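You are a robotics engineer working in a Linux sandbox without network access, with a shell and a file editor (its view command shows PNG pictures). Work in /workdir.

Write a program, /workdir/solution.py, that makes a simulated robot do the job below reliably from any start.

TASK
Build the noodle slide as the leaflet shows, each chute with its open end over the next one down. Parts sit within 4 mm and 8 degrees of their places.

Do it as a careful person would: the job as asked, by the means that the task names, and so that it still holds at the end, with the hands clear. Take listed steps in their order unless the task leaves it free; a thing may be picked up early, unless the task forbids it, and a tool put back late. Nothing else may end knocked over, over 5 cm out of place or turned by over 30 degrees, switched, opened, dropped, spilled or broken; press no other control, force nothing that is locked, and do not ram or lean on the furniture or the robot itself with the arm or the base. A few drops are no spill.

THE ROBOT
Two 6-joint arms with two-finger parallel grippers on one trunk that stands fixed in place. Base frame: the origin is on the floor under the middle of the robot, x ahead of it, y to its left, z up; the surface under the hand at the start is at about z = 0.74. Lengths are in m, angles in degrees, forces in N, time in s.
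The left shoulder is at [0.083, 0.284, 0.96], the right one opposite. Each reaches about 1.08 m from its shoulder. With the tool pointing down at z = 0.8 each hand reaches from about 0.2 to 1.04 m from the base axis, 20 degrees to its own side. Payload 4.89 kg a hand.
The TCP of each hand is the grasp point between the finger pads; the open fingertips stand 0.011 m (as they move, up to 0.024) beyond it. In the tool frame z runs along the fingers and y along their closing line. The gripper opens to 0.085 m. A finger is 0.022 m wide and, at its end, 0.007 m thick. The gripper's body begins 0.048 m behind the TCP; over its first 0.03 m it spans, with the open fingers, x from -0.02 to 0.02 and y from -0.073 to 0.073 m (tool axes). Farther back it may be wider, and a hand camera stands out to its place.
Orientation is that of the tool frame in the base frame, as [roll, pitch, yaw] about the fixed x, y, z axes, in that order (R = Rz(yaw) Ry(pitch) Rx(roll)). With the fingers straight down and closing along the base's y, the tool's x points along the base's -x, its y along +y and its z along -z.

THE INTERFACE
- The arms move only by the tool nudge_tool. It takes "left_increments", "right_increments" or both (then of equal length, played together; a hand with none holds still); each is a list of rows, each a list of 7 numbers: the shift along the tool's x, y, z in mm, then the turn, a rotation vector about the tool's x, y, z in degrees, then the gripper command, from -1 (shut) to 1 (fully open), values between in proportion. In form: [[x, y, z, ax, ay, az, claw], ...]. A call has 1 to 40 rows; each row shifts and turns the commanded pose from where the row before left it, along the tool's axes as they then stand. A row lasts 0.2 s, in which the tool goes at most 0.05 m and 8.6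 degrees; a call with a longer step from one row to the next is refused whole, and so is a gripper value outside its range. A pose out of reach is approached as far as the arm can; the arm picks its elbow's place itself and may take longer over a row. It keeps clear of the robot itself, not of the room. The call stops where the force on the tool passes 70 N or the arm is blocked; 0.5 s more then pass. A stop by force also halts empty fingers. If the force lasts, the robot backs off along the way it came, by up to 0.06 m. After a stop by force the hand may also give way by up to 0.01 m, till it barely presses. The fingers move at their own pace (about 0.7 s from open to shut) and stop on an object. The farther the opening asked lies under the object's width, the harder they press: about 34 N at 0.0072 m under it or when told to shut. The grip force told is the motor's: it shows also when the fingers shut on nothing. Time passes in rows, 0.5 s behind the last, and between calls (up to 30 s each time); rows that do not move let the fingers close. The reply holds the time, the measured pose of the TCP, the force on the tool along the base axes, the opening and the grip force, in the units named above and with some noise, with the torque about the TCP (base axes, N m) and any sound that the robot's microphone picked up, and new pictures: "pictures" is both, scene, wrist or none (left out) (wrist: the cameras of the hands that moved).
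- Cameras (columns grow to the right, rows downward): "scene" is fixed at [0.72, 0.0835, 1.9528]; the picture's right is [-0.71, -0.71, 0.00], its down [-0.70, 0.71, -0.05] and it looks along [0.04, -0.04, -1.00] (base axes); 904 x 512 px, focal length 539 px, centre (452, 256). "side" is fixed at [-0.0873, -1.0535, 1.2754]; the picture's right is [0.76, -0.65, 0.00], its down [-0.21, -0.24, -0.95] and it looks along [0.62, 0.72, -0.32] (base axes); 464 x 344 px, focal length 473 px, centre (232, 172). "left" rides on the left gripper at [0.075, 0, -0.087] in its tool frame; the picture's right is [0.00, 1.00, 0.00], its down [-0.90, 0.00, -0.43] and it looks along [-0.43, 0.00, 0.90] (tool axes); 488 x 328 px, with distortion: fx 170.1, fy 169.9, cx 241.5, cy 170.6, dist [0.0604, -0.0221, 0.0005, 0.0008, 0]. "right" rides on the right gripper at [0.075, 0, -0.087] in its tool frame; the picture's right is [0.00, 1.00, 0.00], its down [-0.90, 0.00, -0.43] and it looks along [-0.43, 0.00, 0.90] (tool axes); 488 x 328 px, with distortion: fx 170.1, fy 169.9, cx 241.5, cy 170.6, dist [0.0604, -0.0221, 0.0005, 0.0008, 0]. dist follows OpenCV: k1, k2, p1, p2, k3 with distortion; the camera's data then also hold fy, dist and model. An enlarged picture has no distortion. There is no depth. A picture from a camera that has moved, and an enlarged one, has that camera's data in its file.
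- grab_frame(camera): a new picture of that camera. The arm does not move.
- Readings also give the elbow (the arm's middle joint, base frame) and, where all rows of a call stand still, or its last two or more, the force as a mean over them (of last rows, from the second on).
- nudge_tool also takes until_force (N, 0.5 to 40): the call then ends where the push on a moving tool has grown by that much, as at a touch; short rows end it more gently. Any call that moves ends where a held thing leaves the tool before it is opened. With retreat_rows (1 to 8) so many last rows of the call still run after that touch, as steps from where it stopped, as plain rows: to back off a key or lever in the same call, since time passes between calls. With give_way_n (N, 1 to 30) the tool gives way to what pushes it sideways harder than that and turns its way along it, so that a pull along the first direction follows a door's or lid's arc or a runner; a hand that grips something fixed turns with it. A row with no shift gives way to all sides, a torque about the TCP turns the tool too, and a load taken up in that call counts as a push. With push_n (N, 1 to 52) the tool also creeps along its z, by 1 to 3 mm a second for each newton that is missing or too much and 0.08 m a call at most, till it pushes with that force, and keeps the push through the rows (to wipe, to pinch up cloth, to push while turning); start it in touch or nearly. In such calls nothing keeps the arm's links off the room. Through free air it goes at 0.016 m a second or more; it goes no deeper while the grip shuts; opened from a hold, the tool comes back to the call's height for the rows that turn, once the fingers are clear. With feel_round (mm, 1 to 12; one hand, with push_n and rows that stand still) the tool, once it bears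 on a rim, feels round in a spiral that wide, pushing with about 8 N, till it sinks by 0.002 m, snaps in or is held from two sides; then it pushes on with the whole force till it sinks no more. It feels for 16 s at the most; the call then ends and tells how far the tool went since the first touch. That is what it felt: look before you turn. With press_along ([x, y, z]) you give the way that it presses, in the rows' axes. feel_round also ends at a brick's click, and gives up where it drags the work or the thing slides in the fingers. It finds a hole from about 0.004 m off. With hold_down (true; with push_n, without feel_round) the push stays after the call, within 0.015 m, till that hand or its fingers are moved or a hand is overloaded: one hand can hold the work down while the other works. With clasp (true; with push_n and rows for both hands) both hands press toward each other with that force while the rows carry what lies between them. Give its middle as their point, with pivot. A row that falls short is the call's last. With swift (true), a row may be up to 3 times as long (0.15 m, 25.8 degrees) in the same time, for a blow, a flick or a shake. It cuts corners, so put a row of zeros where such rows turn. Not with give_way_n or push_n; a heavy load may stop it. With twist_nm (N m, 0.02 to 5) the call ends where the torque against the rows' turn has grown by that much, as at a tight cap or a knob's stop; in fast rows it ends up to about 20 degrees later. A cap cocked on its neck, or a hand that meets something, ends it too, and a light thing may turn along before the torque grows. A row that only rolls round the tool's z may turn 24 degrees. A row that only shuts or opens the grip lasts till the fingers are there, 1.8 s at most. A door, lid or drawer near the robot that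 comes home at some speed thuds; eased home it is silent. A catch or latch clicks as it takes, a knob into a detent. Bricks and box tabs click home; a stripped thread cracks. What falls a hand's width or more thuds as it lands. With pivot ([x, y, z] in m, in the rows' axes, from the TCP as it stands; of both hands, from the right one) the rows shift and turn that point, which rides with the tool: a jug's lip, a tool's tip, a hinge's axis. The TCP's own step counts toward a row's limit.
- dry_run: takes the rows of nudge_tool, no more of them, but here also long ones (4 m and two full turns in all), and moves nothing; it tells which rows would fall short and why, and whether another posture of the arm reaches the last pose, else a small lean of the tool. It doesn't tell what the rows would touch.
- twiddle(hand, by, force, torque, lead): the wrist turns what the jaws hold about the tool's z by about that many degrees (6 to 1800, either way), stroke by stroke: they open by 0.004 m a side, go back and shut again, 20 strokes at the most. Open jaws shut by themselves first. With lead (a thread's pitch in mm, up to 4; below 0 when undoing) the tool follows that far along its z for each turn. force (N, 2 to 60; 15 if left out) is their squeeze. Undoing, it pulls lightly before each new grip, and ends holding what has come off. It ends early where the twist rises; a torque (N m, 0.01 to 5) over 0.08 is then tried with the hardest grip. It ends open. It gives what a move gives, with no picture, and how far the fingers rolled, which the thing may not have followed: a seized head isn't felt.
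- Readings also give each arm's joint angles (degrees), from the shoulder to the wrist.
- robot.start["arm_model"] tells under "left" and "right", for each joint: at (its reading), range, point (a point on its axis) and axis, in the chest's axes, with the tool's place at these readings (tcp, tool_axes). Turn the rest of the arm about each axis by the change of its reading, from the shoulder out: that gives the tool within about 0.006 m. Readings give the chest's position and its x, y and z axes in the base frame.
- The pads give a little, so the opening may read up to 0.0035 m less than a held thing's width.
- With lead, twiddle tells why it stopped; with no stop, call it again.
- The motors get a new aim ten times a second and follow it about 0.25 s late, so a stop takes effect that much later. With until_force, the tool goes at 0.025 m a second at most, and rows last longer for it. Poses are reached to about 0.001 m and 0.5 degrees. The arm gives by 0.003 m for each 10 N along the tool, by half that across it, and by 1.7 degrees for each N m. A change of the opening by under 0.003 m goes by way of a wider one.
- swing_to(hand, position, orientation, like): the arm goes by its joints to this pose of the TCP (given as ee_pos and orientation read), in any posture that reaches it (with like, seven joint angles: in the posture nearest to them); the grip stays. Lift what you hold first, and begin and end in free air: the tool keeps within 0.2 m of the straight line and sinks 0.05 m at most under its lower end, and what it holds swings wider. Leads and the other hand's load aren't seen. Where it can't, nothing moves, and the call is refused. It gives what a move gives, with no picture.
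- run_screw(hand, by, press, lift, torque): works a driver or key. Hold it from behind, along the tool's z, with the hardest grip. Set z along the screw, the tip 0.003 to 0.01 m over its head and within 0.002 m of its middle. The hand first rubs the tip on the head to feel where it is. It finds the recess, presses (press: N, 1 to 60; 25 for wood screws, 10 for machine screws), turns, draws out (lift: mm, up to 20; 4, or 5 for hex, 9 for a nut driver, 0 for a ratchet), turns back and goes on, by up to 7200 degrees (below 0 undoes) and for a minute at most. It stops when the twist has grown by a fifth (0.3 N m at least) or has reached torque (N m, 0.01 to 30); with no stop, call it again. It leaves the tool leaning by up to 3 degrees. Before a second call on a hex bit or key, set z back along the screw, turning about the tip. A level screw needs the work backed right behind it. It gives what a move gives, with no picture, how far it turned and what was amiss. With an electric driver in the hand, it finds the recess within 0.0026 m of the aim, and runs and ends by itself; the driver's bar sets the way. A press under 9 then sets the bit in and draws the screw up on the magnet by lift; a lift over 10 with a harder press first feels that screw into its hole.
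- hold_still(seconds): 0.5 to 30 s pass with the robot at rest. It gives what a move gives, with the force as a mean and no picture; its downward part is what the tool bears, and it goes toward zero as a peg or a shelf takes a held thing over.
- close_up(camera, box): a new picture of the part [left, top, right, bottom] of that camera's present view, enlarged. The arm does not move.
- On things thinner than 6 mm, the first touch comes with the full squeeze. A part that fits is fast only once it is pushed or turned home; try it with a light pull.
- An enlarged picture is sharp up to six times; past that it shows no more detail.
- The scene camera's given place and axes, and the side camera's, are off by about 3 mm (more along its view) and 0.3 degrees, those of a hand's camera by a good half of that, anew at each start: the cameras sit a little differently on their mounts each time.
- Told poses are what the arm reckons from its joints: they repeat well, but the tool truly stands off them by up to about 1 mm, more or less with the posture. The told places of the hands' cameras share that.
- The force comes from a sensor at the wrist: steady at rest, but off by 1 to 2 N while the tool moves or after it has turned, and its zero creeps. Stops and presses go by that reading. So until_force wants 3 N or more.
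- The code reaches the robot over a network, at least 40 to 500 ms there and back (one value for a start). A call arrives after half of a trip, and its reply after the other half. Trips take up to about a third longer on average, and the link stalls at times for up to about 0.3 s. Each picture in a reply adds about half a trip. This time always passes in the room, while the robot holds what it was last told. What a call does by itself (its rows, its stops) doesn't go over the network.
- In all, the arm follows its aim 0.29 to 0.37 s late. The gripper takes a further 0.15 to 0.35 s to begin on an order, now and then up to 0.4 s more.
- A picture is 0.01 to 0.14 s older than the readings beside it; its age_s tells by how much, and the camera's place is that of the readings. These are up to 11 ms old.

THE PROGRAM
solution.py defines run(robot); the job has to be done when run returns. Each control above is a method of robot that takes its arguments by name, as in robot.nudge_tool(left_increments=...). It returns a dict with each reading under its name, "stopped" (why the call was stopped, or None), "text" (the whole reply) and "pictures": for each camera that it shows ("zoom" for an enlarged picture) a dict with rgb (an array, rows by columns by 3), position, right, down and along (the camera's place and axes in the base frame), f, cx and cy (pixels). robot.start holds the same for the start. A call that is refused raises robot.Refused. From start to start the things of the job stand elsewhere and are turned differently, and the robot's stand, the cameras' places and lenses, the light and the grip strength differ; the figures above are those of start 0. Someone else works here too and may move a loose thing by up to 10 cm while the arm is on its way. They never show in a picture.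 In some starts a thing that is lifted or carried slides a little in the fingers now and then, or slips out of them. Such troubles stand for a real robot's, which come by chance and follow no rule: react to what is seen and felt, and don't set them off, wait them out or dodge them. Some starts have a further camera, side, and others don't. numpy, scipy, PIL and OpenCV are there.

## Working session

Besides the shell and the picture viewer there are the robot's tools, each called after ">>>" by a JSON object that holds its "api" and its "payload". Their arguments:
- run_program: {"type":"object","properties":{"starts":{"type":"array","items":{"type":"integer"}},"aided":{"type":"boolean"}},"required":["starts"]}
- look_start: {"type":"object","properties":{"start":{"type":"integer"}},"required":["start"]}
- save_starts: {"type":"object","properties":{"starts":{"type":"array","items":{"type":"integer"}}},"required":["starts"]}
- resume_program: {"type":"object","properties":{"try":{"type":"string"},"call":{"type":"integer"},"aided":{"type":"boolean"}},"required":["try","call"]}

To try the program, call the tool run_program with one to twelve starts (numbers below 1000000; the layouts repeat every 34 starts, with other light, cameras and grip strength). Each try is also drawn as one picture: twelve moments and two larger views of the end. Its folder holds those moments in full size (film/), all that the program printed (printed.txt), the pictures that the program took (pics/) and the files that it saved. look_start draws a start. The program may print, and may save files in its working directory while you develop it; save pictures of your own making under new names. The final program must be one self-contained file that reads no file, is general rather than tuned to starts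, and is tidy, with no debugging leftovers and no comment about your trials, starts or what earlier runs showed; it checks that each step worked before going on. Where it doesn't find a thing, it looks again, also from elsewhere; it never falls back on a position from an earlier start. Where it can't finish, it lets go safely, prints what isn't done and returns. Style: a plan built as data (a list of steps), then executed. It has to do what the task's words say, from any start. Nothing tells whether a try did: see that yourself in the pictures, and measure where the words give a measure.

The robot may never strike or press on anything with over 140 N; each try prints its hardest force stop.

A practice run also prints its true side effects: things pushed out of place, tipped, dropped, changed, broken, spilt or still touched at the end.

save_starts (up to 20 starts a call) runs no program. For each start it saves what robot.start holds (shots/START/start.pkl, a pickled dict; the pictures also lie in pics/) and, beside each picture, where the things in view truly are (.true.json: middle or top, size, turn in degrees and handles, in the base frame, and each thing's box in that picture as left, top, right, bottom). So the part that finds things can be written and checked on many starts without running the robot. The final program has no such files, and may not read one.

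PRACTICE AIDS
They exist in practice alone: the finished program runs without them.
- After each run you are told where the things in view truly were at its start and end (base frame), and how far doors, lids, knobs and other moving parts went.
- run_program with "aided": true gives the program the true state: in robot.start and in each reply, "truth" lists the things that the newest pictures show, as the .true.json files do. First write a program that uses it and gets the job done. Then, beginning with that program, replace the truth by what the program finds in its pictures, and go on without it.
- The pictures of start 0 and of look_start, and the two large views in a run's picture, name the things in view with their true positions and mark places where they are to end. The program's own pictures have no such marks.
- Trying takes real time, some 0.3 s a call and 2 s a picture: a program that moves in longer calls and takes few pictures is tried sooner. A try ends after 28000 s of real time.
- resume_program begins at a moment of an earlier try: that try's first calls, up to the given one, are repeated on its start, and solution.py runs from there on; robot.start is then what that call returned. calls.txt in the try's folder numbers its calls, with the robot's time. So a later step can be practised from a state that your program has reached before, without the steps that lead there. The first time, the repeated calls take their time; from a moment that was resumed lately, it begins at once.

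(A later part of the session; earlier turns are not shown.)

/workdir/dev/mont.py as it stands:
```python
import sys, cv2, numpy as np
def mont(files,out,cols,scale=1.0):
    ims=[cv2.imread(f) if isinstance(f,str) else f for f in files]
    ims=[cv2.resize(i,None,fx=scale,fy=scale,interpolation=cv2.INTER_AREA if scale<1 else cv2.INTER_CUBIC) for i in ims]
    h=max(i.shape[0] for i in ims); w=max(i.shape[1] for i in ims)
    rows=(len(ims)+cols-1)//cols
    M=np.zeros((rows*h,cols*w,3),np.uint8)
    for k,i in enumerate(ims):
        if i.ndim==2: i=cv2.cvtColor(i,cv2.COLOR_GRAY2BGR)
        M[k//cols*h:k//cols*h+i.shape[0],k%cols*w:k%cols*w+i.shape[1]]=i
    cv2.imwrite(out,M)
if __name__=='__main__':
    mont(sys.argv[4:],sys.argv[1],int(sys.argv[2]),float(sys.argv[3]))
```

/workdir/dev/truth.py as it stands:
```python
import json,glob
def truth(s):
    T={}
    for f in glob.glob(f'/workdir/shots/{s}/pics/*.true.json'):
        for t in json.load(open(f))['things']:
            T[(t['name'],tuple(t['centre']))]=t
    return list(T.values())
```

```bash
cd /workdir; cat src/40_arm.py src/50_plan.py
```

```text
# ---------------------------------------------------------------- moving and looking with an arm

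FULL_OPENING = 0.085


class Setback(Exception):
    """Something did not go as planned; the job looks round and tries again."""


class Thing:
    """A thing in the room; it may ride on the base or in a hand."""

    def __init__(self, kind, pose):
        self.kind, self.shape, self.local, self.carrier = kind, kind.shape, pose, None
        self.inspected = False

    @property
    def pose(self):
        return self.local if self.carrier is None else self.carrier.pose @ self.local

    @pose.setter
    def pose(self, pose):
        self.local = pose if self.carrier is None else inverse(self.carrier.pose) @ pose

    @property
    def middle(self):
        return carry(self.pose, self.shape.middle)

    @property
    def corners(self):
        return carry(self.pose, self.shape.corners)

    def ride_on(self, carrier):
        pose, self.carrier = self.pose, carrier
        self.pose = pose


class Arm:
    """One arm with its gripper and camera."""

    def __init__(self, robot, side):
        self.robot, self.side = robot, side
        self.linkage = Linkage(robot.start, side)
        self.opening, self.load, self.grip, self.way_out = FULL_OPENING, None, None, None
        self.read(robot.start)
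        self.lens = robot.start['pictures'][side]
        self.eye = inverse(self.pose) @ View(self.lens).told
        self.mount, self.gains, self.calibrated = np.eye(4), np.ones(3), False
        self.rest = shift(0.4, 0.42 * self.linkage.sign, 1.0) @ pointing(0)
        self.wall = math.inf  # the y of the wall along the table's left edge, once that is seen

    def read(self, reply):
        self.pose = shift(*reply[self.side + '_ee_pos'])
        self.pose[:3, :3] = Rotation.from_euler('xyz', reply[self.side + '_orientation'], degrees=True).as_matrix()
        self.width = reply[self.side + '_grip_width']

    def holds(self):
        return self.width > max(self.grip.width - 15 * MM, 0.8 * MM)

    def send(self, twists, **options):
        """Play rows of motion; tells whether a touch ended them."""
        claw = min(2 * self.opening / FULL_OPENING - 1, 1)
        rows = [[*map(float, twist[:3] / MM), *map(float, np.degrees(twist[3:])), float(claw)] for twist in twists]
        for first in range(0, len(rows), 40):
            reply = self.robot.nudge_tool(**{self.side + '_increments': rows[first:first + 40]}, **options)
            self.read(reply)
            if self.load and not self.holds():
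                raise Setback(f'the {self.load.kind.name} is not in the fingers')
            if reply['stopped'] and 'as was asked' not in reply['stopped']:
                raise Setback(f'the {self.side} arm was stopped: {reply["stopped"]}')
            if reply['stopped']:
                return True
        return False

    def follow(self, poses, stride=30 * MM, pause=1, **options):
        """Go straight from pose to pose, and stay for some rows at the last."""
        twists, here = [], self.pose
        for pose in poses:
            distance, angle = gap(here, pose)
            count = max(1, math.ceil(distance / stride), math.ceil(angle / 7.5))
            steps = [between(here, pose, k / count) for k in range(count + 1)]
            twists += [to_twist(inverse(a) @ b) for a, b in zip(steps, steps[1:])]
            here = pose
        return self.send(twists + [np.zeros(6)] * pause, **options)

    def set_opening(self, opening):
        self.opening = opening
        self.send([np.zeros(6)] * 2)

    def look(self, points=None, past_load=False):
        """A picture just wide enough for the points, blind where the hand is in the way."""
        size = np.array(self.lens['rgb'].shape[1::-1], float)
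        middle, span = size / 2, size
        if points is not None:
            local = carry(inverse(self.pose @ self.eye), points)
            flat = np.clip(local[:, :2] / np.maximum(local[:, 2:], 0.01), -1.5, 1.5)
            pixels = flat * self.lens['f'] + (self.lens['cx'], self.lens['cy'])
            span = size * np.clip(((np.ptp(pixels, axis=0) * 1.1 + 24) / size).max(), 1 / 5, 1)
            middle = np.clip((pixels.min(0) + pixels.max(0)) / 2, span / 2, size - span / 2)
        reply = self.robot.close_up(camera=self.side, box=np.r_[middle - span / 2, middle + span / 2].round().tolist())
        view = View(reply['pictures']['zoom'], self.mount, self.gains)
        self.pose = view.told @ inverse(self.eye)
        view.paint(view.blind, Gripper.at(self.width).hulls[:-1], self.pose)
        if past_load and self.load:
            view.paint(view.blind, self.load.shape.hulls, self.load.pose)
        view.blind = cv2.dilate(view.blind, np.ones((3, 3)), iterations=round(view.f / 60))
        return view


# ---------------------------------------------------------------- keeping clear, and choosing grips

LOW = TABLE + 17 * MM  # above the rims and pegs of the trays
LINK_RADIUS = 58 * MM
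BACKED_OFF = shift(0, 0, -75 * MM)

Carry = collections.namedtuple('Carry', 'arm part grip stage')  # stage is a pose on the table, None for the goal


class Obstacles:
    """The surfaces of things, to measure how clear of them an arm stays."""

    def __init__(self, things):
        points = np.concatenate([carry(t.pose, t.shape.cloud) for t in things] + [np.full((1, 3), 9.0)])
        self.points = points[points[:, 2] > TABLE + 8 * MM].astype(np.float32)
        self.tree = cKDTree(self.points)

    def distance(self, points):
        return self.tree.query(points, distance_upper_bound=0.15)[0].min()

    def clearance(self, arm, joints, opening, load=None, floor=LOW):
        """The least gap, up to 30 mm, of the arm, its gripper and the load (a thing in the tool's frame)."""
        pose, chain = arm.linkage.place(joints)
        gripper = Gripper.at(opening)
        local = carry(inverse(pose).astype(np.float32), self.points)
        near = (np.abs(local[:, 0] - 0.02) < 0.11) & (np.abs(local[:, 1]) < 0.105) & (np.abs(local[:, 2] + 0.05) < 0.105)
        corners, balls = carry(pose, gripper.corners), np.linspace(chain[2:-1], chain[3:], 5).reshape(-1, 3)
        links = min(self.tree.query(balls, distance_upper_bound=0.1)[0].min(), balls[:, 2].min() - LOW,
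                    arm.wall - balls[:, 1].max())
        gaps = [30 * MM, links - LINK_RADIUS, gripper.distances(local[near]).min(), corners[:, 2].min() - floor,
                arm.wall - corners[:, 1].max()]
        if load is not None:
            points = carry(pose @ load.local, load.shape.cloud[::3])
            gaps += [self.tree.query(points, distance_upper_bound=0.03)[0].min(), points[:, 2].min() - LOW]
        return min(gaps)

    def allow(self, arm, pose, opening, margin, load=None, floor=LOW):
        joints, reached = arm.linkage.solve(pose)
        return reached and self.clearance(arm, joints, opening, load, floor) >= margin


def sweep(arm, stops, stride, degrees):
    """Joint angles in small steps from stop to stop."""
    path = []
    for a, b in zip(stops, stops[1:]):
        poses = [arm.linkage.place(joints)[0] for joints in np.linspace(a, b, 5)]
        distance, angle = np.max([gap(p, q) for p, q in zip(poses, poses[1:])], axis=0)
        path += list(np.linspace(a, b, 1 + math.ceil(4.4 * max(distance / stride, angle / degrees, 0.01)))[1:])
    return path


def raised(arm, pose, height, inward):
    """Joint angles above a pose, drawn toward the shoulder at least as far as the reach demands."""
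    toward = unit((arm.linkage.root - pose[:3, 3]) * (1, 1, 0))
    poses = np.array([shift(*(toward * d + Z_AXIS * max(height - pose[2, 3], 0))) @ pose
                      for d in inward + np.arange(0, 0.2, 0.01)])
    joints, reached = arm.linkage.solve(poses)
    return joints[reached.argmax()]


def route(arm, obstacles, goal):
    """The stops, as joint angles, of the lowest clear way to a pose, or None."""
    ends = (arm.pose, goal)
    first, last = (arm.linkage.solve(pose)[0] for pose in ends)
    opening = arm.width if arm.load else max(arm.opening, arm.width)
    slack = [obstacles.clearance(arm, joints, opening, arm.load) - 2 * MM for joints in (first, last)]

    def clear(joints, care):
        pose = arm.linkage.place(joints)[0]
        margin = care * min(18 * MM, *(s / care + 0.12 * gap(pose, end)[0] for s, end in zip(slack, ends)))
        return obstacles.clearance(arm, joints, opening, arm.load) >= margin

    detours = ((0, 0), (0.06, 0), (0, 10), (0.15, 0), (0.15, 10))  # drawn in (m), swung toward the middle (degrees)
    for care, (inward, swing), height in itertools.product((1, 0.3), detours, np.arange(0.75, 1.16, 0.03)):
        if height > min(pose[2, 3] for pose in ends) or height < 0.76:
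            up, over = (raised(arm, pose, height, inward) for pose in ends)
            halfway = [(up + over) / 2 + (swing, 0, 0, 0, 0, 0)] if swing else []
            stops = [first, up, *halfway, over, last]
            path = sweep(arm, stops, 12 * MM, 5)
            if all(clear(joints, care) for k in range(4) for joints in path[k::4]):
                return stops
    return None


def awkwardness(arm, tools, rise):
    """A cost for each tool pose; infinite unless it, and the poses above and behind it, are in reach."""
    joints, reached = arm.linkage.solve(tools)
    for other in (shift(0, 0, rise) @ tools, tools @ BACKED_OFF):
        near, also = arm.linkage.solve(other)
        reached &= also & (np.abs(near - joints).max(-1) < 60)
        joints[..., 2] = np.minimum(joints[..., 2], near[..., 2])
    slant = np.degrees(np.arccos(np.clip(-tools[..., 2, 2], -1, 1)))
    cost = (slant / 35) ** 2 + (np.maximum(35 - joints[..., 2], 0) / 12) ** 2
    cost += (np.maximum(np.abs(joints[..., 5]) - 130, 0) / 35) ** 2
    return np.where(reached & (slant < 70), cost, np.inf)


def suits(kind, grip):
    """Whether the gripper has room round the part itself in this grip."""
    if grip.fits is None:
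        points = carry(inverse(grip.pose), kind.shape.cloud)
        shut = Gripper.at(grip.width).distances(points)
        grip.fits = (Gripper.at(grip.opening).distances(points).min() > 0.19 * grip.spare
                     and shut[:2].min() > -2.5 * MM and shut[4:].min() > 3 * MM)
    return grip.fits


def upset(pose):
    """0 for a part that stands, 1 for one on its side, 2 for one upside down."""
    return round(tilt_of(pose) / 90)


def slant_costs(kind, rest):
    """A cost for each grip on a part that rests so; infinite where the hand would meet the table."""
    slants = np.degrees(np.arccos(np.clip(-(rest @ kind.grip_poses)[:, 2, 2], -1, 1)))
    clear = [slant < 70 and carry(rest @ grip.pose, Gripper.at(grip.width).corners)[:, 2].min() > 3 * MM
             and suits(kind, grip) for slant, grip in zip(slants, kind.grips)]
    return np.where(clear, (slants / 35) ** 2, np.inf)


def ways_to_rest(part):
    """How a part may be set down: upright, or else no more upset than it is, a round one with the same side up."""
    upright, *others = part.kind.rests
    yield upright
    for rest in sorted(others, key=upset):
        if 0 < upset(rest) <= upset(part.pose) and (part.kind is not CHUTE or abs(rest[2, 0]) < 0.5):
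            roll = math.degrees(math.atan2(*rest[2, 1::-1]) - math.atan2(*part.pose[2, 1::-1]))
            yield rest @ turn(Z_AXIS, roll * is_round(part.kind, upright))


def has_room(arm, obstacles, kind, pose, grip, headroom):
    """Whether an open hand can come to a part at this pose, shut on it and leave again.

    By a standing part the fingers keep headroom for the rim of a tray."""
    tool = pose @ grip.pose
    lowest = carry(pose, kind.shape.corners)[:, 2].min()
    floor = min(lowest + (headroom if tilt_of(pose) < 25 and lowest > TABLE - 3 * MM else 0), LOW - 2 * MM)
    return (carry(tool, Gripper.at(grip.width).corners)[:, 2].min() > max(floor, TABLE) + 3 * MM
            and suits(kind, grip)
            and all(obstacles.allow(arm, tool @ shift(0, 0, -back * MM), grip.opening, share * grip.spare,
                                    floor=TABLE - 2 * MM)
                    for back, share in ((0, 0.23), (25, 0.3), (50, 0.4), (75, 0.55))))


class Chooser:
    """Finds the easiest way to take one of some parts and bring it to one of some poses."""

    def __init__(self, takers, arms, obstacles_without, is_bare, banned=(), headroom=10 * MM):
        self.takers, self.arms, self.is_bare, self.banned, self.headroom = takers, arms, is_bare, banned, headroom
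        self.obstacles_without = functools.cache(obstacles_without)
        self.checked = {}

    def room(self, arm, part, pose, index):
        key = (arm, part, pose.tobytes(), index)
        if key not in self.checked:
            self.checked[key] = has_room(arm, self.obstacles_without(part), part.kind, pose, part.kind.grips[index],
                                         self.headroom)
        return self.checked[key]

    def costs(self, arm, kind, poses):
        """The cost of each grip at each pose; dearer near tool poses at which something went wrong."""
        tools = poses[:, None] @ kind.grip_poses
        costs = awkwardness(arm, tools, kind.depth + 15 * MM) + kind.grip_costs / 2
        for pose in self.banned:
            costs += 4 * ((np.abs(tools - pose)[..., :3, :] * (1, 1, 1, 12)).max((-1, -2)) < 0.3)
        return costs

    def taking_costs(self, arm, part):
        joints = arm.linkage.solve(part.pose @ part.kind.grip_poses @ BACKED_OFF)[0]
        return self.costs(arm, part.kind, part.pose[None]) + np.abs(joints - arm.linkage.solve(arm.pose)[0]).max(1) / 250

    def direct(self, parts, goals, limit=16):
        """A carry that takes one of the parts to a goal in one go, or None."""
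        rows, pairs = [], list(itertools.product(self.takers, parts))
        for k, (arm, part) in enumerate(pairs):
            costs = self.taking_costs(arm, part) + self.costs(arm, part.kind, goals)
            rows += [(costs[goal, index], k, goal, index) for goal, index in np.argwhere(costs < limit)]
        for cost, k, goal, index in sorted(rows):
            arm, part = pairs[k]
            if self.room(arm, part, part.pose, index) and self.room(arm, part, goals[goal], index):
                return Carry(arm, part, part.kind.grips[index], None)
        return None

    def varied(self, arms, part, poses, extra=0.0):
        """Cost, arm and index of grips with room at any of the poses: the cheapest few of each sort."""
        found, counts = [], collections.Counter()
        for arm in arms:
            costs = self.costs(arm, part.kind, poses)
            totals = costs + extra
            for k, index in sorted(np.argwhere(totals < 16).tolist(), key=lambda pair: totals[tuple(pair)])[:2500]:
                grip = part.kind.grips[index]
                sort = (arm, grip.cost, *np.round(2.5 * (poses[k] @ grip.pose)[:2, 2]))
                if counts[sort] < 4 and self.room(arm, part, poses[k], index):
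                    counts[sort] += 1
                    found.append((costs[k, index], arm, index))
        return found

    def takes(self, part, extra=0.0):
        return self.varied(self.takers, part, part.pose[None], extra)

    def is_handy(self, part):
        """Whether a part can be taken with ease, in several ways."""
        return sum(cost < 5 for cost, _, _ in self.takes(part)) >= 6

    def onward(self, part, rest, goals):
        """The grips that bring a part from a rest to a goal, or to a rest in which it is less upset."""
        kind, here = part.kind, slant_costs(part.kind, rest)
        found = [] if goals is None else self.varied(self.arms, part, goals, here)
        for better in (r for r in ways_to_rest(part) if upset(r) < upset(rest)):
            costs = slant_costs(kind, better) + kind.grip_costs / 2 + 2
            found += [(costs[index], arm, index) for arm in self.arms for index in np.argsort(costs + here)[:16]
                      if np.isfinite(costs + here)[index]]
        return found

    def relayed(self, part, goals, spots):
        """A carry to a free spot, from where the part can go on to a goal (if any) or at least lies in the open."""
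        kind, rise = part.kind, part.kind.depth + 15 * MM
        toward = (part.pose if goals is None else goals[0])[:3, 3]
        spots = sorted(spots, key=lambda spot: math.dist(spot, toward))[:200]
        for rest in ways_to_rest(part) if spots else ():
            legs = [self.takes(part, slant_costs(kind, rest))]
            if legs[0] and goals is not None:
                legs.append(self.onward(part, rest, goals))
            if not all(legs):
                continue
            centred = shift(*-carry(rest, kind.shape.middle)[:2]) @ rest
            stages = np.array([shift(*spot) @ spin @ centred for spot in spots for spin in turns(Z_AXIS, 15)])
            costs = [np.array([cost + awkwardness(arm, stages @ kind.grip_poses[index], rise)
                               for cost, arm, index in leg]) for leg in legs]
            totals = sum(c.min(0) for c in costs) + np.linalg.norm(stages[:, :3, 3] - toward, axis=1) * 2
            totals += 0.7 * totals.reshape(len(spots), -1).argsort().argsort().ravel()  # try many spots, not many spins
            fitting = (k for k in np.argsort(totals) if np.isfinite(totals[k]) and self.fits_at(part, stages[k]))
            for k in itertools.islice(fitting, 300):
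                picks = [next((leg[i] for i in np.argsort(c[:, k])[:25]
                               if np.isfinite(c[i, k]) and self.room(leg[i][1], part, stages[k], leg[i][2])), None)
                         for leg, c in zip(legs, costs)]
                if all(picks):
                    return Carry(picks[0][1], part, kind.grips[picks[0][2]], stages[k])
        return None

    def fits_at(self, part, pose):
        points = carry(pose, part.shape.cloud[::3])
        return (self.is_bare(points[points[:, 2] < LOW + 3 * MM]).mean() > 0.97
                and self.obstacles_without(part).distance(points) > 15 * MM)
```

```bash
cd /workdir; cat src/22_robot.py src/25_kinds.py; cat dev/debug.py dev/drops.py
```

```text
# ---------------------------------------------------------------- the robot's own geometry

def finger_tip(opening):
    """How far the fingertips stand beyond the TCP."""
    return (math.sqrt(57 ** 2 - (opening / MM / 2 - 5.7) ** 2) - 32.5) * MM


class Gripper:
    """Fingers, palm and camera in the tool frame, as six-sided bodies."""
    made = {}

    @classmethod
    def at(cls, opening):
        key = round(opening / MM)
        if key not in cls.made:
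            cls.made[key] = cls(key)
        return cls.made[key]

    def __init__(self, opening):
        y, z = opening / 2, finger_tip(opening * MM) / MM
        elbow = -68 - 0.3 * max(opening - 26, 0)
        finger = [(11, [(y, z), (y + 7, z), (y + 7, z - 37), (y, z - 37)]),
                  (8, [(y + 7, z - 6), (y + 13, z - 6), (y + 14, z - 37), (y + 7, z - 37)]),
                  (18, [(y + 1, z - 36), (y + 15, z - 36), (20, -80), (6, -74)]),
                  (14, [(y + 13, z - 32), (y + 33, z - 42), (73, elbow), (38, -88)])]
        bodies = [solid([[(x, side * b, c) for b, c in section] for x in (-half, half)], DARK)
                  for half, section in finger for side in (-1, 1)]
        bodies += [solid([oblong(-15, 15, -24, 24, -47), oblong(-28, 28, -43, 43, -82)], DARK),
                   block(-30, 30, -43, 43, -100, -82), block(-58, -30, -18, 18, -122, -81),
                   solid([oblong(66, 98, -15, 15, -83), oblong(30, 98, -15, 15, -122)], DARK)]
        self.faces = np.concatenate([faces for faces, _ in bodies[:-1]])
        self.hulls = [np.unique(faces.reshape(-1, 3), axis=0) for faces, _ in bodies]
        self.corners = np.concatenate(self.hulls)
        planes = []
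        for (faces, _), hull in zip(bodies, self.hulls):
            normals = unit(np.cross(faces[:, 1] - faces[:, 0], faces[:, 2] - faces[:, 0]))
            normals = np.resize(np.unique(normals.round(4), axis=0), (6, 3))
            planes.append(np.c_[normals, -(hull @ normals.T).max(0)])
        self.planes = np.array(planes).transpose(2, 1, 0).reshape(4, -1).astype(np.float32)

    def distances(self, points):
        """Least distance of any of the points from each body."""
        heights = points.astype(np.float32) @ self.planes[:3] + self.planes[3]
        return heights.reshape(-1, 6, len(self.hulls)).max(1).min(0, initial=1.0)


class Linkage:
    """Closed-form kinematics of one arm with its elbow up and its wrist outward."""

    def __init__(self, start, side):
        model = start['arm_model'][side]
        points, across = np.array(model['point']), np.array(model['axis'][1])
        flat = points - np.outer((points - points[0]) @ across, across)
        self.sign = 1 if side == 'left' else -1
        self.root = np.array(start['chest position']) + points[0]
        self.upper, self.fore = np.linalg.norm(flat[[3, 4]] - flat[[1, 3]], axis=1)
        self.link = abs((points[6] - points[4]) @ model['axis'][5])
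        self.offset = (points[5] - points[0]) @ across
        self.length = (np.array(model['tcp']) - points[5]) @ model['tool_axes'][2]
        self.limits = np.array(model['range'])[[0, 1, 3, 4, 5, 6]] + (4, -4)
        self.limits[2, 0], self.limits[4] = 12, (25, 155)

    def solve(self, poses):
        """Joint angles (degrees) for tool poses, and whether each is within reach."""
        x_tool, z_tool = poses[..., :3, 0], poses[..., :3, 2]
        wrist = poses[..., :3, 3] - self.length * z_tool - self.root
        radial = np.sqrt(np.maximum(wrist[..., 0] ** 2 + wrist[..., 1] ** 2 - self.offset ** 2, 1e-6))
        pan = np.arctan2(wrist[..., 1], wrist[..., 0]) - np.arctan2(self.offset, radial)
        out = np.stack([np.cos(pan), np.sin(pan), 0 * pan], -1)
        across = np.cross(Z_AXIS, out)
        link = unit(np.cross(z_tool, across))
        rise = np.arctan2(link[..., 2], (link * out).sum(-1))
        x, z = radial - self.link * np.cos(rise), wrist[..., 2] - self.link * np.sin(rise)
        elbow = np.arccos(np.clip((x * x + z * z - self.upper ** 2 - self.fore ** 2)
                                  / (2 * self.upper * self.fore), -1, 1))
        lift = np.arctan2(x, z) - np.arctan2(self.fore * np.sin(elbow), self.upper + self.fore * np.cos(elbow))
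        sway = np.arcsin(np.clip((z_tool * across).sum(-1), -1, 1))
        roll = np.arctan2((np.cross(link, x_tool) * z_tool).sum(-1), -(link * x_tool).sum(-1))
        joints = np.degrees(np.stack([-self.sign * pan, lift, elbow, lift + elbow + rise,
                                      math.pi / 2 + self.sign * sway, self.sign * roll], -1))
        return joints, ((joints >= self.limits[:, 0]) & (joints <= self.limits[:, 1])).all(-1)

    def place(self, joints):
        """Tool pose and the chain of points from shoulder to gripper for joint angles."""
        pan, lift, elbow, pitch, sway, roll = np.radians(joints)
        out = np.array([math.cos(pan), -self.sign * math.sin(pan), 0])
        across = np.array([-out[1], out[0], 0])
        upper, fore, link = (out * math.sin(a) + Z_AXIS * math.cos(a)
                             for a in (lift, lift + elbow, lift + elbow - pitch + math.pi / 2))
        down = Z_AXIS * -(link @ out) + out * link[2]
        z_tool = down * math.sin(sway) - self.sign * across * math.cos(sway)
        side = across * math.sin(sway) + self.sign * down * math.cos(sway)
        x_tool = -link * math.cos(roll) - self.sign * side * math.sin(roll)
        y_tool = side * math.cos(roll) - self.sign * link * math.sin(roll)
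        chain = np.cumsum([self.root + self.offset * across, self.upper * upper, -self.offset * across,
                           self.fore * fore, self.offset * across, self.link * link,
                           (self.length - 0.11) * z_tool], axis=0)
        pose = np.eye(4)
        pose[:3] = np.array([x_tool, y_tool, z_tool, chain[5] + self.length * z_tool]).T
        return pose, chain



# ---------------------------------------------------------------- the kinds of parts

class Grip:
    """A way to hold a part: the pads meet it at centre, and their tips reach bite beyond that.
    The fingers open by spare more than its width."""

    def __init__(self, centre, frame, width, bite, cost, spare=13):
        self.width, self.cost, self.spare = width * MM, cost, spare * MM
        self.pose = shift(*np.multiply(centre, MM)) @ frame @ shift(0, 0, bite * MM - finger_tip(self.width))
        self.opening = self.width + self.spare
        self.fits = None


def post_grips(height):
    """Round the shaft; for a post that lies, aslant with the pads' corners, and in a narrow place
    also tightly, by the peg or by the ends."""
    levels = ((height - 17, 15, 0), (height / 2, 8, 1)) if height > 50 else ((24, 9, 0), (26, 5, 0.4), (18, 8, 1))
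    grips = [Grip((0, 0, level), pointing(heading, lean), 26, bite, cost + (lean < 0))
             for heading in range(0, 360, 15) for lean in range(-135, 136, 15) for level, bite, cost in levels]
    grips += [Grip((0, 0, height / 2 + 4), pointing(heading, side * lean), 26, bite, 3 + (side < 0))
              for heading in range(0, 360, 6) for side in (-1, 1) for lean, bite in ((30, -1.5), (45, 1.5), (60, 4))]
    for heading, lean in itertools.product(range(0, 360, 10), (-90, 90)):
        frame = pointing(heading, lean)
        grips += [Grip((0, 0, level), frame, 26, 3, 6, 6) for level in range(0, height, 8)]
        grips.append(Grip((0, 0, height + 14), frame, 12, 5, 7, 11))
        grips += [Grip((0, 0, 24), frame @ turn(Z_AXIS, 90), 48, 3, 7, 6)] * (height < 50)
    return grips


def trough_grips(x, frame, cost):
    """Across a chute's trough, or on one of its walls, at a place along it."""
    axis = np.array([x, 0, 34.3 - x * 0.052])
    for roll in (0, -8, 8, -15, 15, -22, 22, -29, 29):
        yield Grip(axis - 0.8 * Z_AXIS, turn(X_AXIS, roll) @ frame, 40, 10 + abs(roll) / 12, cost + (roll / 13) ** 2)
    for side, roll in itertools.product((-1, 1), (8, 18, 27, 36)):
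        rolled, half = turn(X_AXIS, -side * roll), math.radians(roll + 7.3)
        inner = 17 * math.cos(half)  # the inner pad spans a chord from the rim to its tip
        yield Grip(axis + carry(rolled, side * (inner + 20.4) / 2 * Y_AXIS), rolled @ frame, 20.4 - inner,
                   17 * math.sin(half) + 1, cost + 5 + roll / 12, 13 - roll / 8)


def chute_grips():
    """On the trough, or on the plate at its closed end, past the nearer rim; for one that has
    fallen over also across that plate, or round the foot."""
    grips = []
    for heading, lean in itertools.product((0, 180), range(-135, 136, 15)):
        for x in (0, -25, 25, -50, 50) if abs(lean) <= 45 else (0, -25, 25):
            grips += trough_grips(x, pointing(heading, lean), (lean < 0) + (x / 25) ** 2)
        if abs(lean) <= 60:
            frame = turn(Y_AXIS, 3) @ pointing(heading + 90, lean)
            way = math.copysign(1, frame[1, 2])
            centre = np.array([-68.5, -17 * way, 40.8]) + 14 * way * np.cross(X_AXIS, frame[:3, 2])
            grips.append(Grip(centre, frame, 4, 11 + lean ** 2 / 240, 6 + (lean < 0)))
            grips += [Grip((-63, 0, 28.6), turn(Y_AXIS, 3) @ turn(X_AXIS, roll) @ pointing(heading, lean), 23.3, 7, 7)
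                      for roll in (-90, 90)]
    for heading, side in itertools.product(range(0, 360, 15), (-1, 1)):
        grips += [Grip((0, 0, 1), pointing(heading, side * lean), 26.4, bite, 6 + (side < 0))
                  for lean, bite in ((120, 2), (135, 3), (150, 4), (180, 9))]
    return grips


def spout_grips():
    """Round the body or the nozzle; for a spout that lies, under the nozzle."""
    grips = [Grip((0, 0, level), pointing(heading, lean), 30, bite, cost + (lean < 0))
             for heading in (0, 15, 30, 150, 165, 180, 195, 210, 330, 345) for lean in range(-135, 136, 15)
             for level, bite, cost in ((24, 9, 0), (26, 5, 0.4), (18, 8, 1))]
    grips += [Grip((0, 0, level), pointing(heading, lean), 30, bite, 6 - level / 4 + (lean < 0))
              for heading in (70, 80, 90, 100, 110, 250, 260, 270, 280, 290) for lean in range(-135, 136, 15)
              for level, bite in ((0, 3), (4, 3), (7, 3), (7, 7)) if abs(lean) >= 30]
    return grips + [Grip((35, 0, 25.2), turn(Y_AXIS, 7) @ turn(X_AXIS, roll) @ pointing(heading, lean), 14, 6, 6)
                    for roll in range(0, 360, 15) for heading in (0, 180) for lean in (-15, 0, 15)]


def cup_grips():
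    return [Grip((38 * math.cos(math.radians(a)), 38 * math.sin(math.radians(a)), 35),
                 turn(Z_AXIS, a) @ turn(Y_AXIS, 8) @ pointing(heading, lean), 6, 6, lean < 0)
            for a in range(0, 360, 15) for heading in (-90, 90) for lean in range(-60, 61, 15)]


def wheel_grips():
    grips = []
    for spin, heading in itertools.product(range(0, 360, 15), (0, 180)):
        spun = turn(Y_AXIS, spin)
        grips += [Grip((0, 0, 0), spun @ pointing(heading + 90, lean), 44, 7 - abs(lean) / 15, 0.5 + (lean < 0))
                  for lean in range(-45, 46, 15)]
        grips.append(Grip((0, 0, 0), spun @ pointing(heading), 48, 8, 0))
    return grips


class Kind:
    """A sort of thing. rests are the ways it can lie, the proper one first; twins are the turns
    that leave it the same; depth is how far it goes down into its seat."""

    def __init__(self, name, shape, colours, rests=(), twins=(np.eye(4),), grips=(), depth=12, height=0):
        self.name, self.shape, self.colours, self.grips = name, shape, colours, grips
        self.grip_poses, self.grip_costs = np.array([g.pose for g in grips]), np.array([g.cost for g in grips])
        self.twins, self.depth, self.height = np.array(twins), depth * MM, height * MM
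        self.rests = [shift(0, 0, -carry(r, shape.corners)[:, 2].min()) @ r for r in (np.eye(4), *rests)]


def turns(axis, step):
    return [turn(axis, angle) for angle in range(0, 360, step)]


SITES = {'first peg': (-132.1, 80.4, 14), 'second peg': (-40.1, 80.4, 14), 'third peg': (64.9, 80.4, 14),
         'fourth peg': (124.9, 32.4, 14), 'fifth peg': (76.9, -31.6, 14),
         'ring': (-89.9, -34.8, 15.7), 'forks': (-12.1, -31.6, 42)}
PEGS = [site for site in SITES if site.endswith('peg')]

BASE = Kind('base', base_shape(SITES), (BLUE, WHITE, DARK))
LEAFLET = Kind('leaflet', leaflet_shape(), (WHITE,))
LEAFLET.rests = [np.eye(4)]
LONG_POST = Kind('long post', post_shape(72, GREEN), (GREEN, PALE), [turn(X_AXIS, 90)], turns(Z_AXIS, 90),
                 post_grips(72), height=72)
SHORT_POST = Kind('short post', post_shape(36, YELLOW), (YELLOW,), [turn(X_AXIS, 90)], turns(Z_AXIS, 90),
                  post_grips(36), height=36)
CHUTE = Kind('chute', chute_shape(), (GREEN, PALE),
             [turn(Y_AXIS, -16), turn(X_AXIS, 78), turn(X_AXIS, -78), turn(Y_AXIS, -93), turn(Y_AXIS, 177)],
             grips=chute_grips())
SPOUT = Kind('spout', spout_shape(), (RED,),
             [turn(Y_AXIS, 10) @ turn(X_AXIS, 90), turn(Y_AXIS, 10) @ turn(X_AXIS, -90), turn(Y_AXIS, 175)],
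             grips=spout_grips())
CUP = Kind('cup', cup_shape(), (YELLOW,), [turn(X_AXIS, 76), turn(X_AXIS, 180)], turns(Z_AXIS, 15), cup_grips(),
           depth=6)
WHEEL = Kind('water wheel', wheel_shape(), (BROWN,), [turn(X_AXIS, 60)],
             [flip @ spin for flip in turns(Z_AXIS, 180) for spin in turns(Y_AXIS, 15)], wheel_grips(), depth=32)


# ======== development logging (not part of the final program)
import time as _time, traceback as _tb, pickle as _pickle
_S = {'t': 0, 'n': 0, 'truth': {}, 'force': {}}
def _d(P): return '(%.1f %.1f %.1f y%.1f t%.1f)' % (*(P[:3, 3] * 1000), math.degrees(math.atan2(P[1, 0], P[0, 0])), tilt_of(P))
def _tw(T):
    t = to_twist(T); return '[%.1f %.1f %.1f | %.1f %.1f %.1f]' % (*(t[:3] * 1000), *np.degrees(t[3:]))
_LOG = []; _LOOKS = []
def _log(*a):
    line = ' '.join(['%4d %5.0f' % (_S['n'], _S['t']), *map(str, a)]); _LOG.append(line)
    if a[0] in ('END',): print(line[:150])
    open('log.txt', 'a').write(line + '\n')
class _Robot:
    def __init__(s, r): s._r = r; s.start = r.start; s.Refused = r.Refused
    def __getattr__(s, name):
        f = getattr(s._r, name)
        def g(**k):
            _S['n'] += 1
            r = f(**k); _S['t'] = r.get('time_s', _S['t'])
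            for side in ('left', 'right'):
                if side + '_contact_force' in r: _S['force'][side] = r[side + '_contact_force']
            if r.get('truth'): _S['truth'] = r['truth']
            if r.get('stopped') and 'as much as was asked' not in r['stopped']: _log('   stopped:', r['stopped'])
            if 'sound' in r.get('text', '') or 'heard' in r.get('text', ''): _log('   text:', [l for l in r['text'].split('\n') if 'sound' in l or 'heard' in l])
            return r
        return g
def _true(thing):
    c = [t for t in _S['truth'] or [] if t['name'].endswith(thing.kind.name)]
    if not c: return ''
    t = min(c, key=lambda t: np.linalg.norm(thing.middle - t['centre'])); P = thing.pose
    dy = (math.degrees(math.atan2(P[1, 0], P[0, 0])) - t['yaw'] + 180) % 360 - 180
    if thing.kind.height: dy = (dy + 45) % 90 - 45
    return 'ERR %s y%.1f t%.1f/%d' % (np.round((thing.middle - t['centre']) * 1000, 1), dy, tilt_of(P), t['tilt'])
def _wrap(cls, name, after):
    f = getattr(cls, name)
    def g(self, *a, **k):
        _S['q'] = []; t = _time.process_time(); r = f(self, *a, **k); after(self, r, _time.process_time() - t, *a); return r
    setattr(cls, name, g)
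_refine = refine
def refine(*a, **k):
    r = _refine(*a, **k); _S.setdefault('q', []).append(round(float(r[0]), 2)); _S['lastq'] = _S.get('lastq', [])[-3:] + [r]; return r
_wrap(Job, 'survey', lambda s, r, t: _log('survey %.0fs' % t, 'base', _d(s.base.pose), 'leaflet', s.leaflet and _d(s.leaflet.pose), 'missing', [k.name for k in KINDS if s.missing(k)], 'built', len(s.built), 'odd', [(p.kind.name, _d(p.pose), _true(p)) for p in s.loose if tilt_of(p.pose) > 3 or s.on_base(p.middle)]))
_wrap(Job, 'calibrate', lambda s, r, t: _log('mounts', *[_tw(a.mount) for a in s.arms], _tw(s.scene_mount), [a.gains.round(2) for a in s.arms]))
_wrap(Job, 'choose', lambda s, r, t, *a: _log('  choose %.1fs' % t, r and (r.arm.side, r.part.kind.name, _d(r.part.pose), 'w%d c%.1f slant %.0f' % (r.grip.width * 1000, r.grip.cost, 180 - tilt_of(r.part.pose @ r.grip.pose)), r.stage is not None and _d(r.stage))))
_wrap(Job, 'inspect', lambda s, r, t, arm, p: _log('  inspect', r and len(r), _S['q'], _d(p.pose), _true(p)))
_wrap(Job, 'examine', lambda s, r, t, p: _log('  examine', p.kind.name, r, len(_S['q']), max(_S['q'], default=0), _d(p.pose), _true(p)))
_wrap(Job, 'take_down', lambda s, r, t, p: _log('take down', r, len(s.built)))
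_wrap(Job, 'take', lambda s, r, t, arm, p, g, v: _log('  took w%.1f' % (arm.width * 1000), _tw(p.local @ g.pose)))
_wrap(Job, 'check_hold', lambda s, r, t, arm: _log('  hold', _S['q'][:2], len(_S['q']) > 2 and max(_S['q']), 'w%.1f' % (arm.width * 1000), _tw(arm.load.local @ arm.grip.pose), 'loose', _tw(inverse(arm.pose) @ _S['lastq'][-1][1] @ arm.grip.pose), _true(arm.load)))
_wrap(Job, 'measure_seat', lambda s, r, t, arm, st: _log('  seat', _S['q'], 'base', _d(s.base.pose), r is not None and _tw(inverse(s.base.pose) @ r @ turn(Z_AXIS, -st.facing))))
_wrap(Job, 'lower', lambda s, r, t, arm, goal, d: _log('  lower short %.1f' % (r * 1000), 'off', _tw(inverse(goal) @ arm.load.pose), 'F', _S['force'][arm.side]))
_wrap(Job, 'confirm', lambda s, r, t, arm, st, p: _log('BUILT', st.number, st.kind.name, st.site, _S['q'], _tw(inverse(s.place_of(st)) @ _S['lastq'][-1][1]), _true(p)))
_wrap(Job, 'audit', lambda s, r, t: _log('audit', _S['q'], len(s.built)))
_wrap(Job, 'put_away', lambda s, r, t, arm: _log('put away'))
_wrap(Job, 'set_down', lambda s, r, t, arm, st: _log('  set down', _d(st)))
_init = Setback.__init__
def _setback(self, *a):
    _init(self, *a); _log('SETBACK', *a, _S.get('q', [])[:4], _S.get('lastq') and _d(_S['lastq'][-1][1]))
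Setback.__init__ = _setback
_run = run
def run(robot):
    t = _time.process_time()
    try: _run(_Robot(robot))
    except Exception: _LOG.append(_tb.format_exc()); print(_tb.format_exc()[-500:])
    _log('END', 'cpu %.0f' % (_time.process_time() - t), 'built', len(_S['job'].built))
    open('log.txt', 'w').write('\n'.join(_LOG) + '\n'); _pickle.dump(_LOOKS, open('looks.pkl', 'wb'))
import sys as _sys
_jinit = Job.__init__
def _ji(self, r): _jinit(self, r); _S['job'] = self
Job.__init__ = _ji
_look = Arm.look
def _lk(self, *a, **k):
    v = _look(self, *a, **k); j = _S['job']; f = _sys._getframe(1)
    role = lambda t: 'held' if t.carrier in j.arms else 'loose' if t in j.loose else 'fixed'
    _LOOKS.append(dict(n=_S['n'], by=f.f_code.co_name, side=self.side, width=self.width, mount=self.mount, gains=self.gains, pose=self.pose,
                       truth=_S['truth'], past=k.get('past_load'), things=[(t.kind.name, t.pose, role(t)) for t in [j.base, j.leaflet, *j.loose, *j.built.values()] if t]))
    return v
Arm.look = _lk

# ======== practice only: let go of the load on the way, to exercise the recovery
_R = {}
_travel = Job.travel
def _tr(self, arm, goal):
    if 'rng' not in _R:
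        _R['rng'] = np.random.default_rng(int(self.robot.start['pictures']['scene']['rgb'].sum()) + _SALT); _R['next'] = _R['rng'].integers(_FIRST, 16)
    _R['on'] = arm.load is not None and len(self.built) >= _R['next'] and gap(arm.pose, goal)[0] > 0.08
    if _R['on']: _R['next'] = len(self.built) + _R['rng'].integers(1, 3)
    try: _travel(self, arm, goal)
    finally: _R['on'] = False
Job.travel = _tr
_send = Arm.send
def _sd(self, twists, **options):
    if not _R.get('on'): return _send(self, twists, **options)
    _R['on'] = False; k = int(_R['rng'].integers(0, min(len(twists), 36) - 2)); wide = min(2 * (self.width + 0.012) / FULL_OPENING - 1, 1)
    rows = [[*map(float, t[:3] / MM), *map(float, np.degrees(t[3:])), -1.0 if i < k else float(wide)] for i, t in enumerate(twists[:k + 4])]
    self.read(self.robot.nudge_tool(**{self.side + '_increments': rows}))
    _log('DROP', self.load.kind.name, _d(self.load.pose))
    return _send(self, [np.zeros(6)] * 2) or _send(self, [np.zeros(6)] * 2)
Arm.send = _sd
```

```bash
cd /workdir; awk '$1>=170 && $1<=240' runs/018_start79/log.txt | cut -c1-220; echo; sed -n 190,210p runs/018_start79/calls.txt | cut -c1-260
```

```text
 172   293   seat [0.77, 0.77] base (845.8 6.7 740.0 y-86.7 t0.0) [124.7 32.1 14.0 | 0.0 -0.0 0.0]
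 173   293   hold [0.81, 0.81] False w25.5 [0.2 0.1 0.7 | 0.2 0.3 -0.4] loose [-0.2 0.1 1.1 | -0.2 0.6 -1.2] ERR [-0.8 -0.6 -0.8] y-1.5 t0.3/0
 179   304   lower short 0.5 off [-0.1 -0.2 0.5 | -0.2 -0.0 -0.1] F [-0.9, -2.9, 1.3]
 183   309 BUILT 3 long post fourth peg [0.74] [0.5 0.2 -0.4 | -0.1 0.2 -0.5] ERR [-0.6 -0.1 -0. ] y0.3 t0.0/0
 183   309   choose 0.1s ('right', 'short post', '(671.9 131.4 742.1 y5.0 t0.0)', 'w26 c0.0 slant 0', False)
 186   325   inspect 1 [0.74, 0.75] (671.9 132.1 741.9 y-50.9 t0.1) ERR [-0.  -0.9  1.9] y0.1 t0.1/0
 186   325   choose 0.0s ('right', 'short post', '(671.9 132.1 741.9 y-50.9 t0.1)', 'w26 c0.0 slant 0', False)
 194   339   took w25.5 [-0.2 0.0 0.2 | 0.1 0.2 -0.4]
 197   344   seat [0.67, 0.67] base (847.2 5.6 740.1 y-86.8 t0.0) [77.2 -31.8 14.0 | 0.0 -0.0 -0.0]
 198   344   hold [0.71, 0.71] False w25.5 [-0.4 -0.4 0.4 | 0.1 0.4 -0.4] loose [-0.7 -0.4 0.8 | 0.2 0.7 -0.5] ERR [ 0.4 -0.9  0.5] y-0.5 t0.5/0
 201   349   lower short 20.6 off [-0.1 -0.1 20.6 | 0.1 -0.0 -0.2] F [-0.3, -0.3, 0.8]
 205   352   seat [0.26, 0.66] base (856.7 7.3 740.5 y-84.3 t0.0) [76.9 -31.6 14.0 | -0.0 -0.0 0.0]
 206   352   hold [0.07, 0.21] 0.71 w16.0 [0.4 -0.5 20.4 | 1.0 4.2 2.1] loose [-0.1 -0.5 21.3 | 1.0 4.5 2.5] ERR [ 0.5 -0.8  0.6] y-0.8 t3.9/3
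 211   361   lower short 13.3 off [0.4 0.3 13.3 | -0.1 0.1 -0.1] F [-0.1, -0.3, 1.2]
 215   364   seat [0.67, 0.66] base (857.3 6.5 740.0 y-83.9 t0.0) [77.1 -31.7 14.0 | 0.0 -0.0 -0.0]
 216   364   hold [0.13, 0.39] 0.78 w12.0 [-8.0 -0.5 22.4 | 1.3 6.5 29.0] loose [-8.0 -0.5 22.4 | 1.3 6.5 29.0] ERR [ 0.2 -1.   0.2] y0.7 t2.7/2
 221   374   lower short 11.2 off [0.3 0.5 11.2 | 0.2 0.2 -0.1] F [-0.3, 0.1, 0.0]
 226   383   lower short 1.1 off [0.2 0.1 1.1 | -0.1 0.1 -0.1] F [-1.0, -4.2, 3.7]
 230   388 BUILT 3 short post fifth peg [0.73] [-0.1 -0.8 1.2 | -0.3 -0.1 -0.8] ERR [ 1.  -1.4 -0. ] y1.1 t0.0/0
 230   388   choose 0.1s ('left', 'long post', '(612.7 383.2 742.0 y22.3 t0.1)', 'w26 c0.0 slant 15', False)
 233   398   inspect 1 [0.68, 0.68] (611.9 384.7 739.7 y21.2 t0.0) ERR [-0.1 -0.3 -0.3] y-0.8 t0.0/0
 233   398   choose 0.0s ('left', 'long post', '(611.9 384.7 739.7 y21.2 t0.0)', 'w26 c0.0 slant 15', False)

190 332.8 s nudge_tool
191 332.9 s close_up
192 334.9 s nudge_tool
193 336.5 s nudge_tool
194 338.6 s nudge_tool
195 343.7 s nudge_tool
196 343.8 s close_up
197 344.1 s close_up
198 344.2 s close_up
199 345.9 s nudge_tool
200 347.4 s nudge_tool
201 348.6 s nudge_tool
202 349.9 s nudge_tool
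203 351.6 s nudge_tool
204 351.7 s close_up
205 352.0 s close_up
206 352.1 s close_up
207 355.1 s nudge_tool
208 356.8 s nudge_tool
209 358.3 s nudge_tool
210 359.6 s nudge_tool
```

```bash
cd /workdir; cat dev/util.py | head -120; cat dev/show.py; cat dev/brief.sh; ls runs/018_start79 | head
```

```text
import sys,json,glob,importlib,os
sys.path.insert(0,'/workdir/dev')
import numpy as np, cv2
from mont import mont
from truth import truth
src=''.join(open(f).read() for f in sorted(glob.glob('/workdir/src/*.py')))
open('/workdir/dev/sol.py','w').write(src)
import sol
from sol import *
def loadpic(f):
    if not f.startswith('/') and not f.startswith(('runs','shots')):
        r,n=f.split('/'); f=glob.glob(f'/workdir/runs/{int(r):03d}_*/pics/{int(n):03d}_*.png')[0][:-4]
    p=json.load(open(f+'.json')); p['rgb']=cv2.imread(f+'.png')[...,::-1].copy(); return p
def draw(view,items,scale=2,screens=(),crop=None):
    im=cv2.resize(np.clip(view.image[...,::-1]*1.1,0,255).astype('u1'),None,fx=scale,fy=scale,interpolation=cv2.INTER_CUBIC)
    allp=[]
    for shape,pose in items:
        o=Outline(shape,pose,view,screens,most=700)
        px=view.pixels(carry(pose,o.points)); allp.append(px)
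        for p in px: cv2.circle(im,tuple(np.rint((p+.5)*scale-.5).astype(int).tolist()),1 if scale>=2 else 0,(255,0,255),-1)
    if crop:
        px=np.concatenate(allp)
        if len(px):
            c=(px.min(0)+px.max(0))/2*scale; h=max((px.max(0)-px.min(0)).max()*scale/2+15,30)
            im=cv2.resize(cv2.getRectSubPix(im,(int(2*h),int(2*h)),tuple(map(float,c))),(crop,crop),interpolation=cv2.INTER_AREA)
        else: im=np.zeros((crop,crop,3),'u1')
    return im
def at(x,y,z,yaw=0): return shift(x,y,z)@turn(Z_AXIS,yaw)
def desc(P): return '%.1f %.1f %.1f yaw %.1f tilt %.1f'%(*(P[:3,3]*1000),math.degrees(math.atan2(P[1,0],P[0,0])),tilt_of(P))
MOUNT=np.eye(4); MOUNT[:3]=np.array([[0,1,0],[-.9023,0,-.4311],[-.4311,0,.9023],[.075,0,-.087]]).T
def handview(n,w=0.085,mount=np.eye(4)):
    v=View(loadpic(n),mount); v.tool=v.told@inverse(MOUNT); v.w=w
    v.paint(v.blind,Gripper.at(w).hulls[:-1],v.tool); v.blind=cv2.dilate(v.blind,np.ones((3,3),'u1'),iterations=int(v.f*0.003/0.1))
    return v
PAL=np.array([(0,0,0),(0,160,0),(150,230,200),(0,230,255),(0,0,255),(20,50,110),(255,120,0),(70,70,70),(230,230,230),(150,120,170)],'u1')
REGION=np.array([(x,y,0.75) for x in (.62,1.0) for y in (-.55,.55)])
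def scene(d,n=4):
    w=loadpic(f'{d}/pics/{n:03d}_scene'); tiles=[loadpic(f'{d}/pics/{k:03d}_zoom') for k in range(n+1,n+10)]
    v=View(stitch(w,tiles,3)); v.balance(REGION); return v
def topdown(v,img,res=1.0,x=(1.2,.57),y=(.7,-.75)):
    X,Y=np.meshgrid(np.arange(*x,-res*MM),np.arange(*y,-res*MM),indexing='ij')
    return cv2.remap(img,v.pixels(np.stack([X,Y,0*X+.75],-1)).astype('f4'),None,cv2.INTER_NEAREST)
def bgr(v): return np.clip(v.image[...,::-1]*1.1,0,255).astype('u1')
def rundir(r,s=None): return glob.glob(f'/workdir/runs/{int(r):03d}_start{"*" if s is None else s}')[0]
def zooms(d):
    calls=[int(l.split()[0]) for l in open(d+'/calls.txt') if 'close_up' in l]
    fs=sorted(glob.glob(d+'/pics/*_zoom.png'),key=lambda f:int(os.path.basename(f).split('_')[0]))
    return dict(zip(calls[::-1],[f[:-4] for f in fs][::-1]))
import pickle
KN={k.name:k for k in KINDS+[BASE,LEAFLET]}
def looks(r,s):
    d=rundir(r,s); Z=zooms(d); L={l['n']:l for l in pickle.load(open(d+'/looks.pkl','rb'))}
    for n,l in L.items(): l['file']=Z.get(n)
    return L
def replay(l):
    v=View(loadpic(l['file']),l['mount'],l['gains']); v.paint(v.blind,Gripper.at(l['width']).hulls[:-1],l['pose'])
    T=[]
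    for name,P,role in l['things']:
        t=Thing(KN[name],P); t.role=role; T.append(t)
        if role=='held' and l['past']: v.paint(v.blind,t.shape.hulls,P)
    v.blind=cv2.dilate(v.blind,np.ones((3,3)),iterations=round(v.f/60)); return v,T
def overlay(l,scale=1.3):
    v,T=replay(l); im=draw(v,[(t.shape,t.pose) for t in T if t.kind is not LEAFLET],scale,faces_of(T))
    cv2.putText(im,'%d %s %s'%(l['n'],l['by'],l['side']),(4,16),0,.55,(255,255,255),2); return im
def mosaics(r,s):
    d=rundir(r,s); fs=sorted(glob.glob(d+'/pics/*.png'),key=lambda f:int(os.path.basename(f).split('_')[0])); out=[]
    for i,f in enumerate(fs):
        if f.endswith('_scene.png') and i>0 and not os.path.basename(f).startswith('000'):
            w=loadpic(f[:-4]); tiles=[]
            for g in fs[i+1:]:
                if not g.endswith('_zoom.png'): break
                p=json.load(open(g[:-4]+'.json'))
                if abs(p['position'][2]-w['position'][2])>1e-3: break
                tiles.append(loadpic(g[:-4]))
            if tiles:
                v=View(stitch(w,tiles,3)); v.balance(FOREGROUND); yield v
from util import *
ims=[]
for a in sys.argv[1:]:
    r,s,ns=a.split('/'); L=looks(r,s)
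    for n in ns.split(','):
        lo,hi=map(int,(n.split('-')*2)[:2]); ims+=[overlay(L[k],1.2) for k in sorted(L) if lo<=k<=hi]
mont(ims,'dev/o.png',min(3,len(ims)),1)
#!/bin/bash
# brief log from the first DROP on
sed -n '/DROP/,$p' runs/$1_start$2/log.txt | grep -v "  seat\|  lower short -\?[01]\.\|  took\|^.\{11\}audit" | sed -e 's/base ([^)]*) leaflet ([^)]*) //' -e 's/\(BUILT[^[]*\).*/\1/' -e 's/ loose \[[^]]*\]//' | cut -c1-${3:-190}
calls.txt
film
film.png
log.txt
looks.pkl
pics
printed.txt
solution.py
```

```bash
cd /workdir; python3 dev/show.py 18/79/198,205,206,216,230; grep -n "DROP" runs/018_start79/log.txt | head -3
```

```text
135: 433   770 DROP spout (816.6 -41.7 978.6 y-71.1 t1.5)
```

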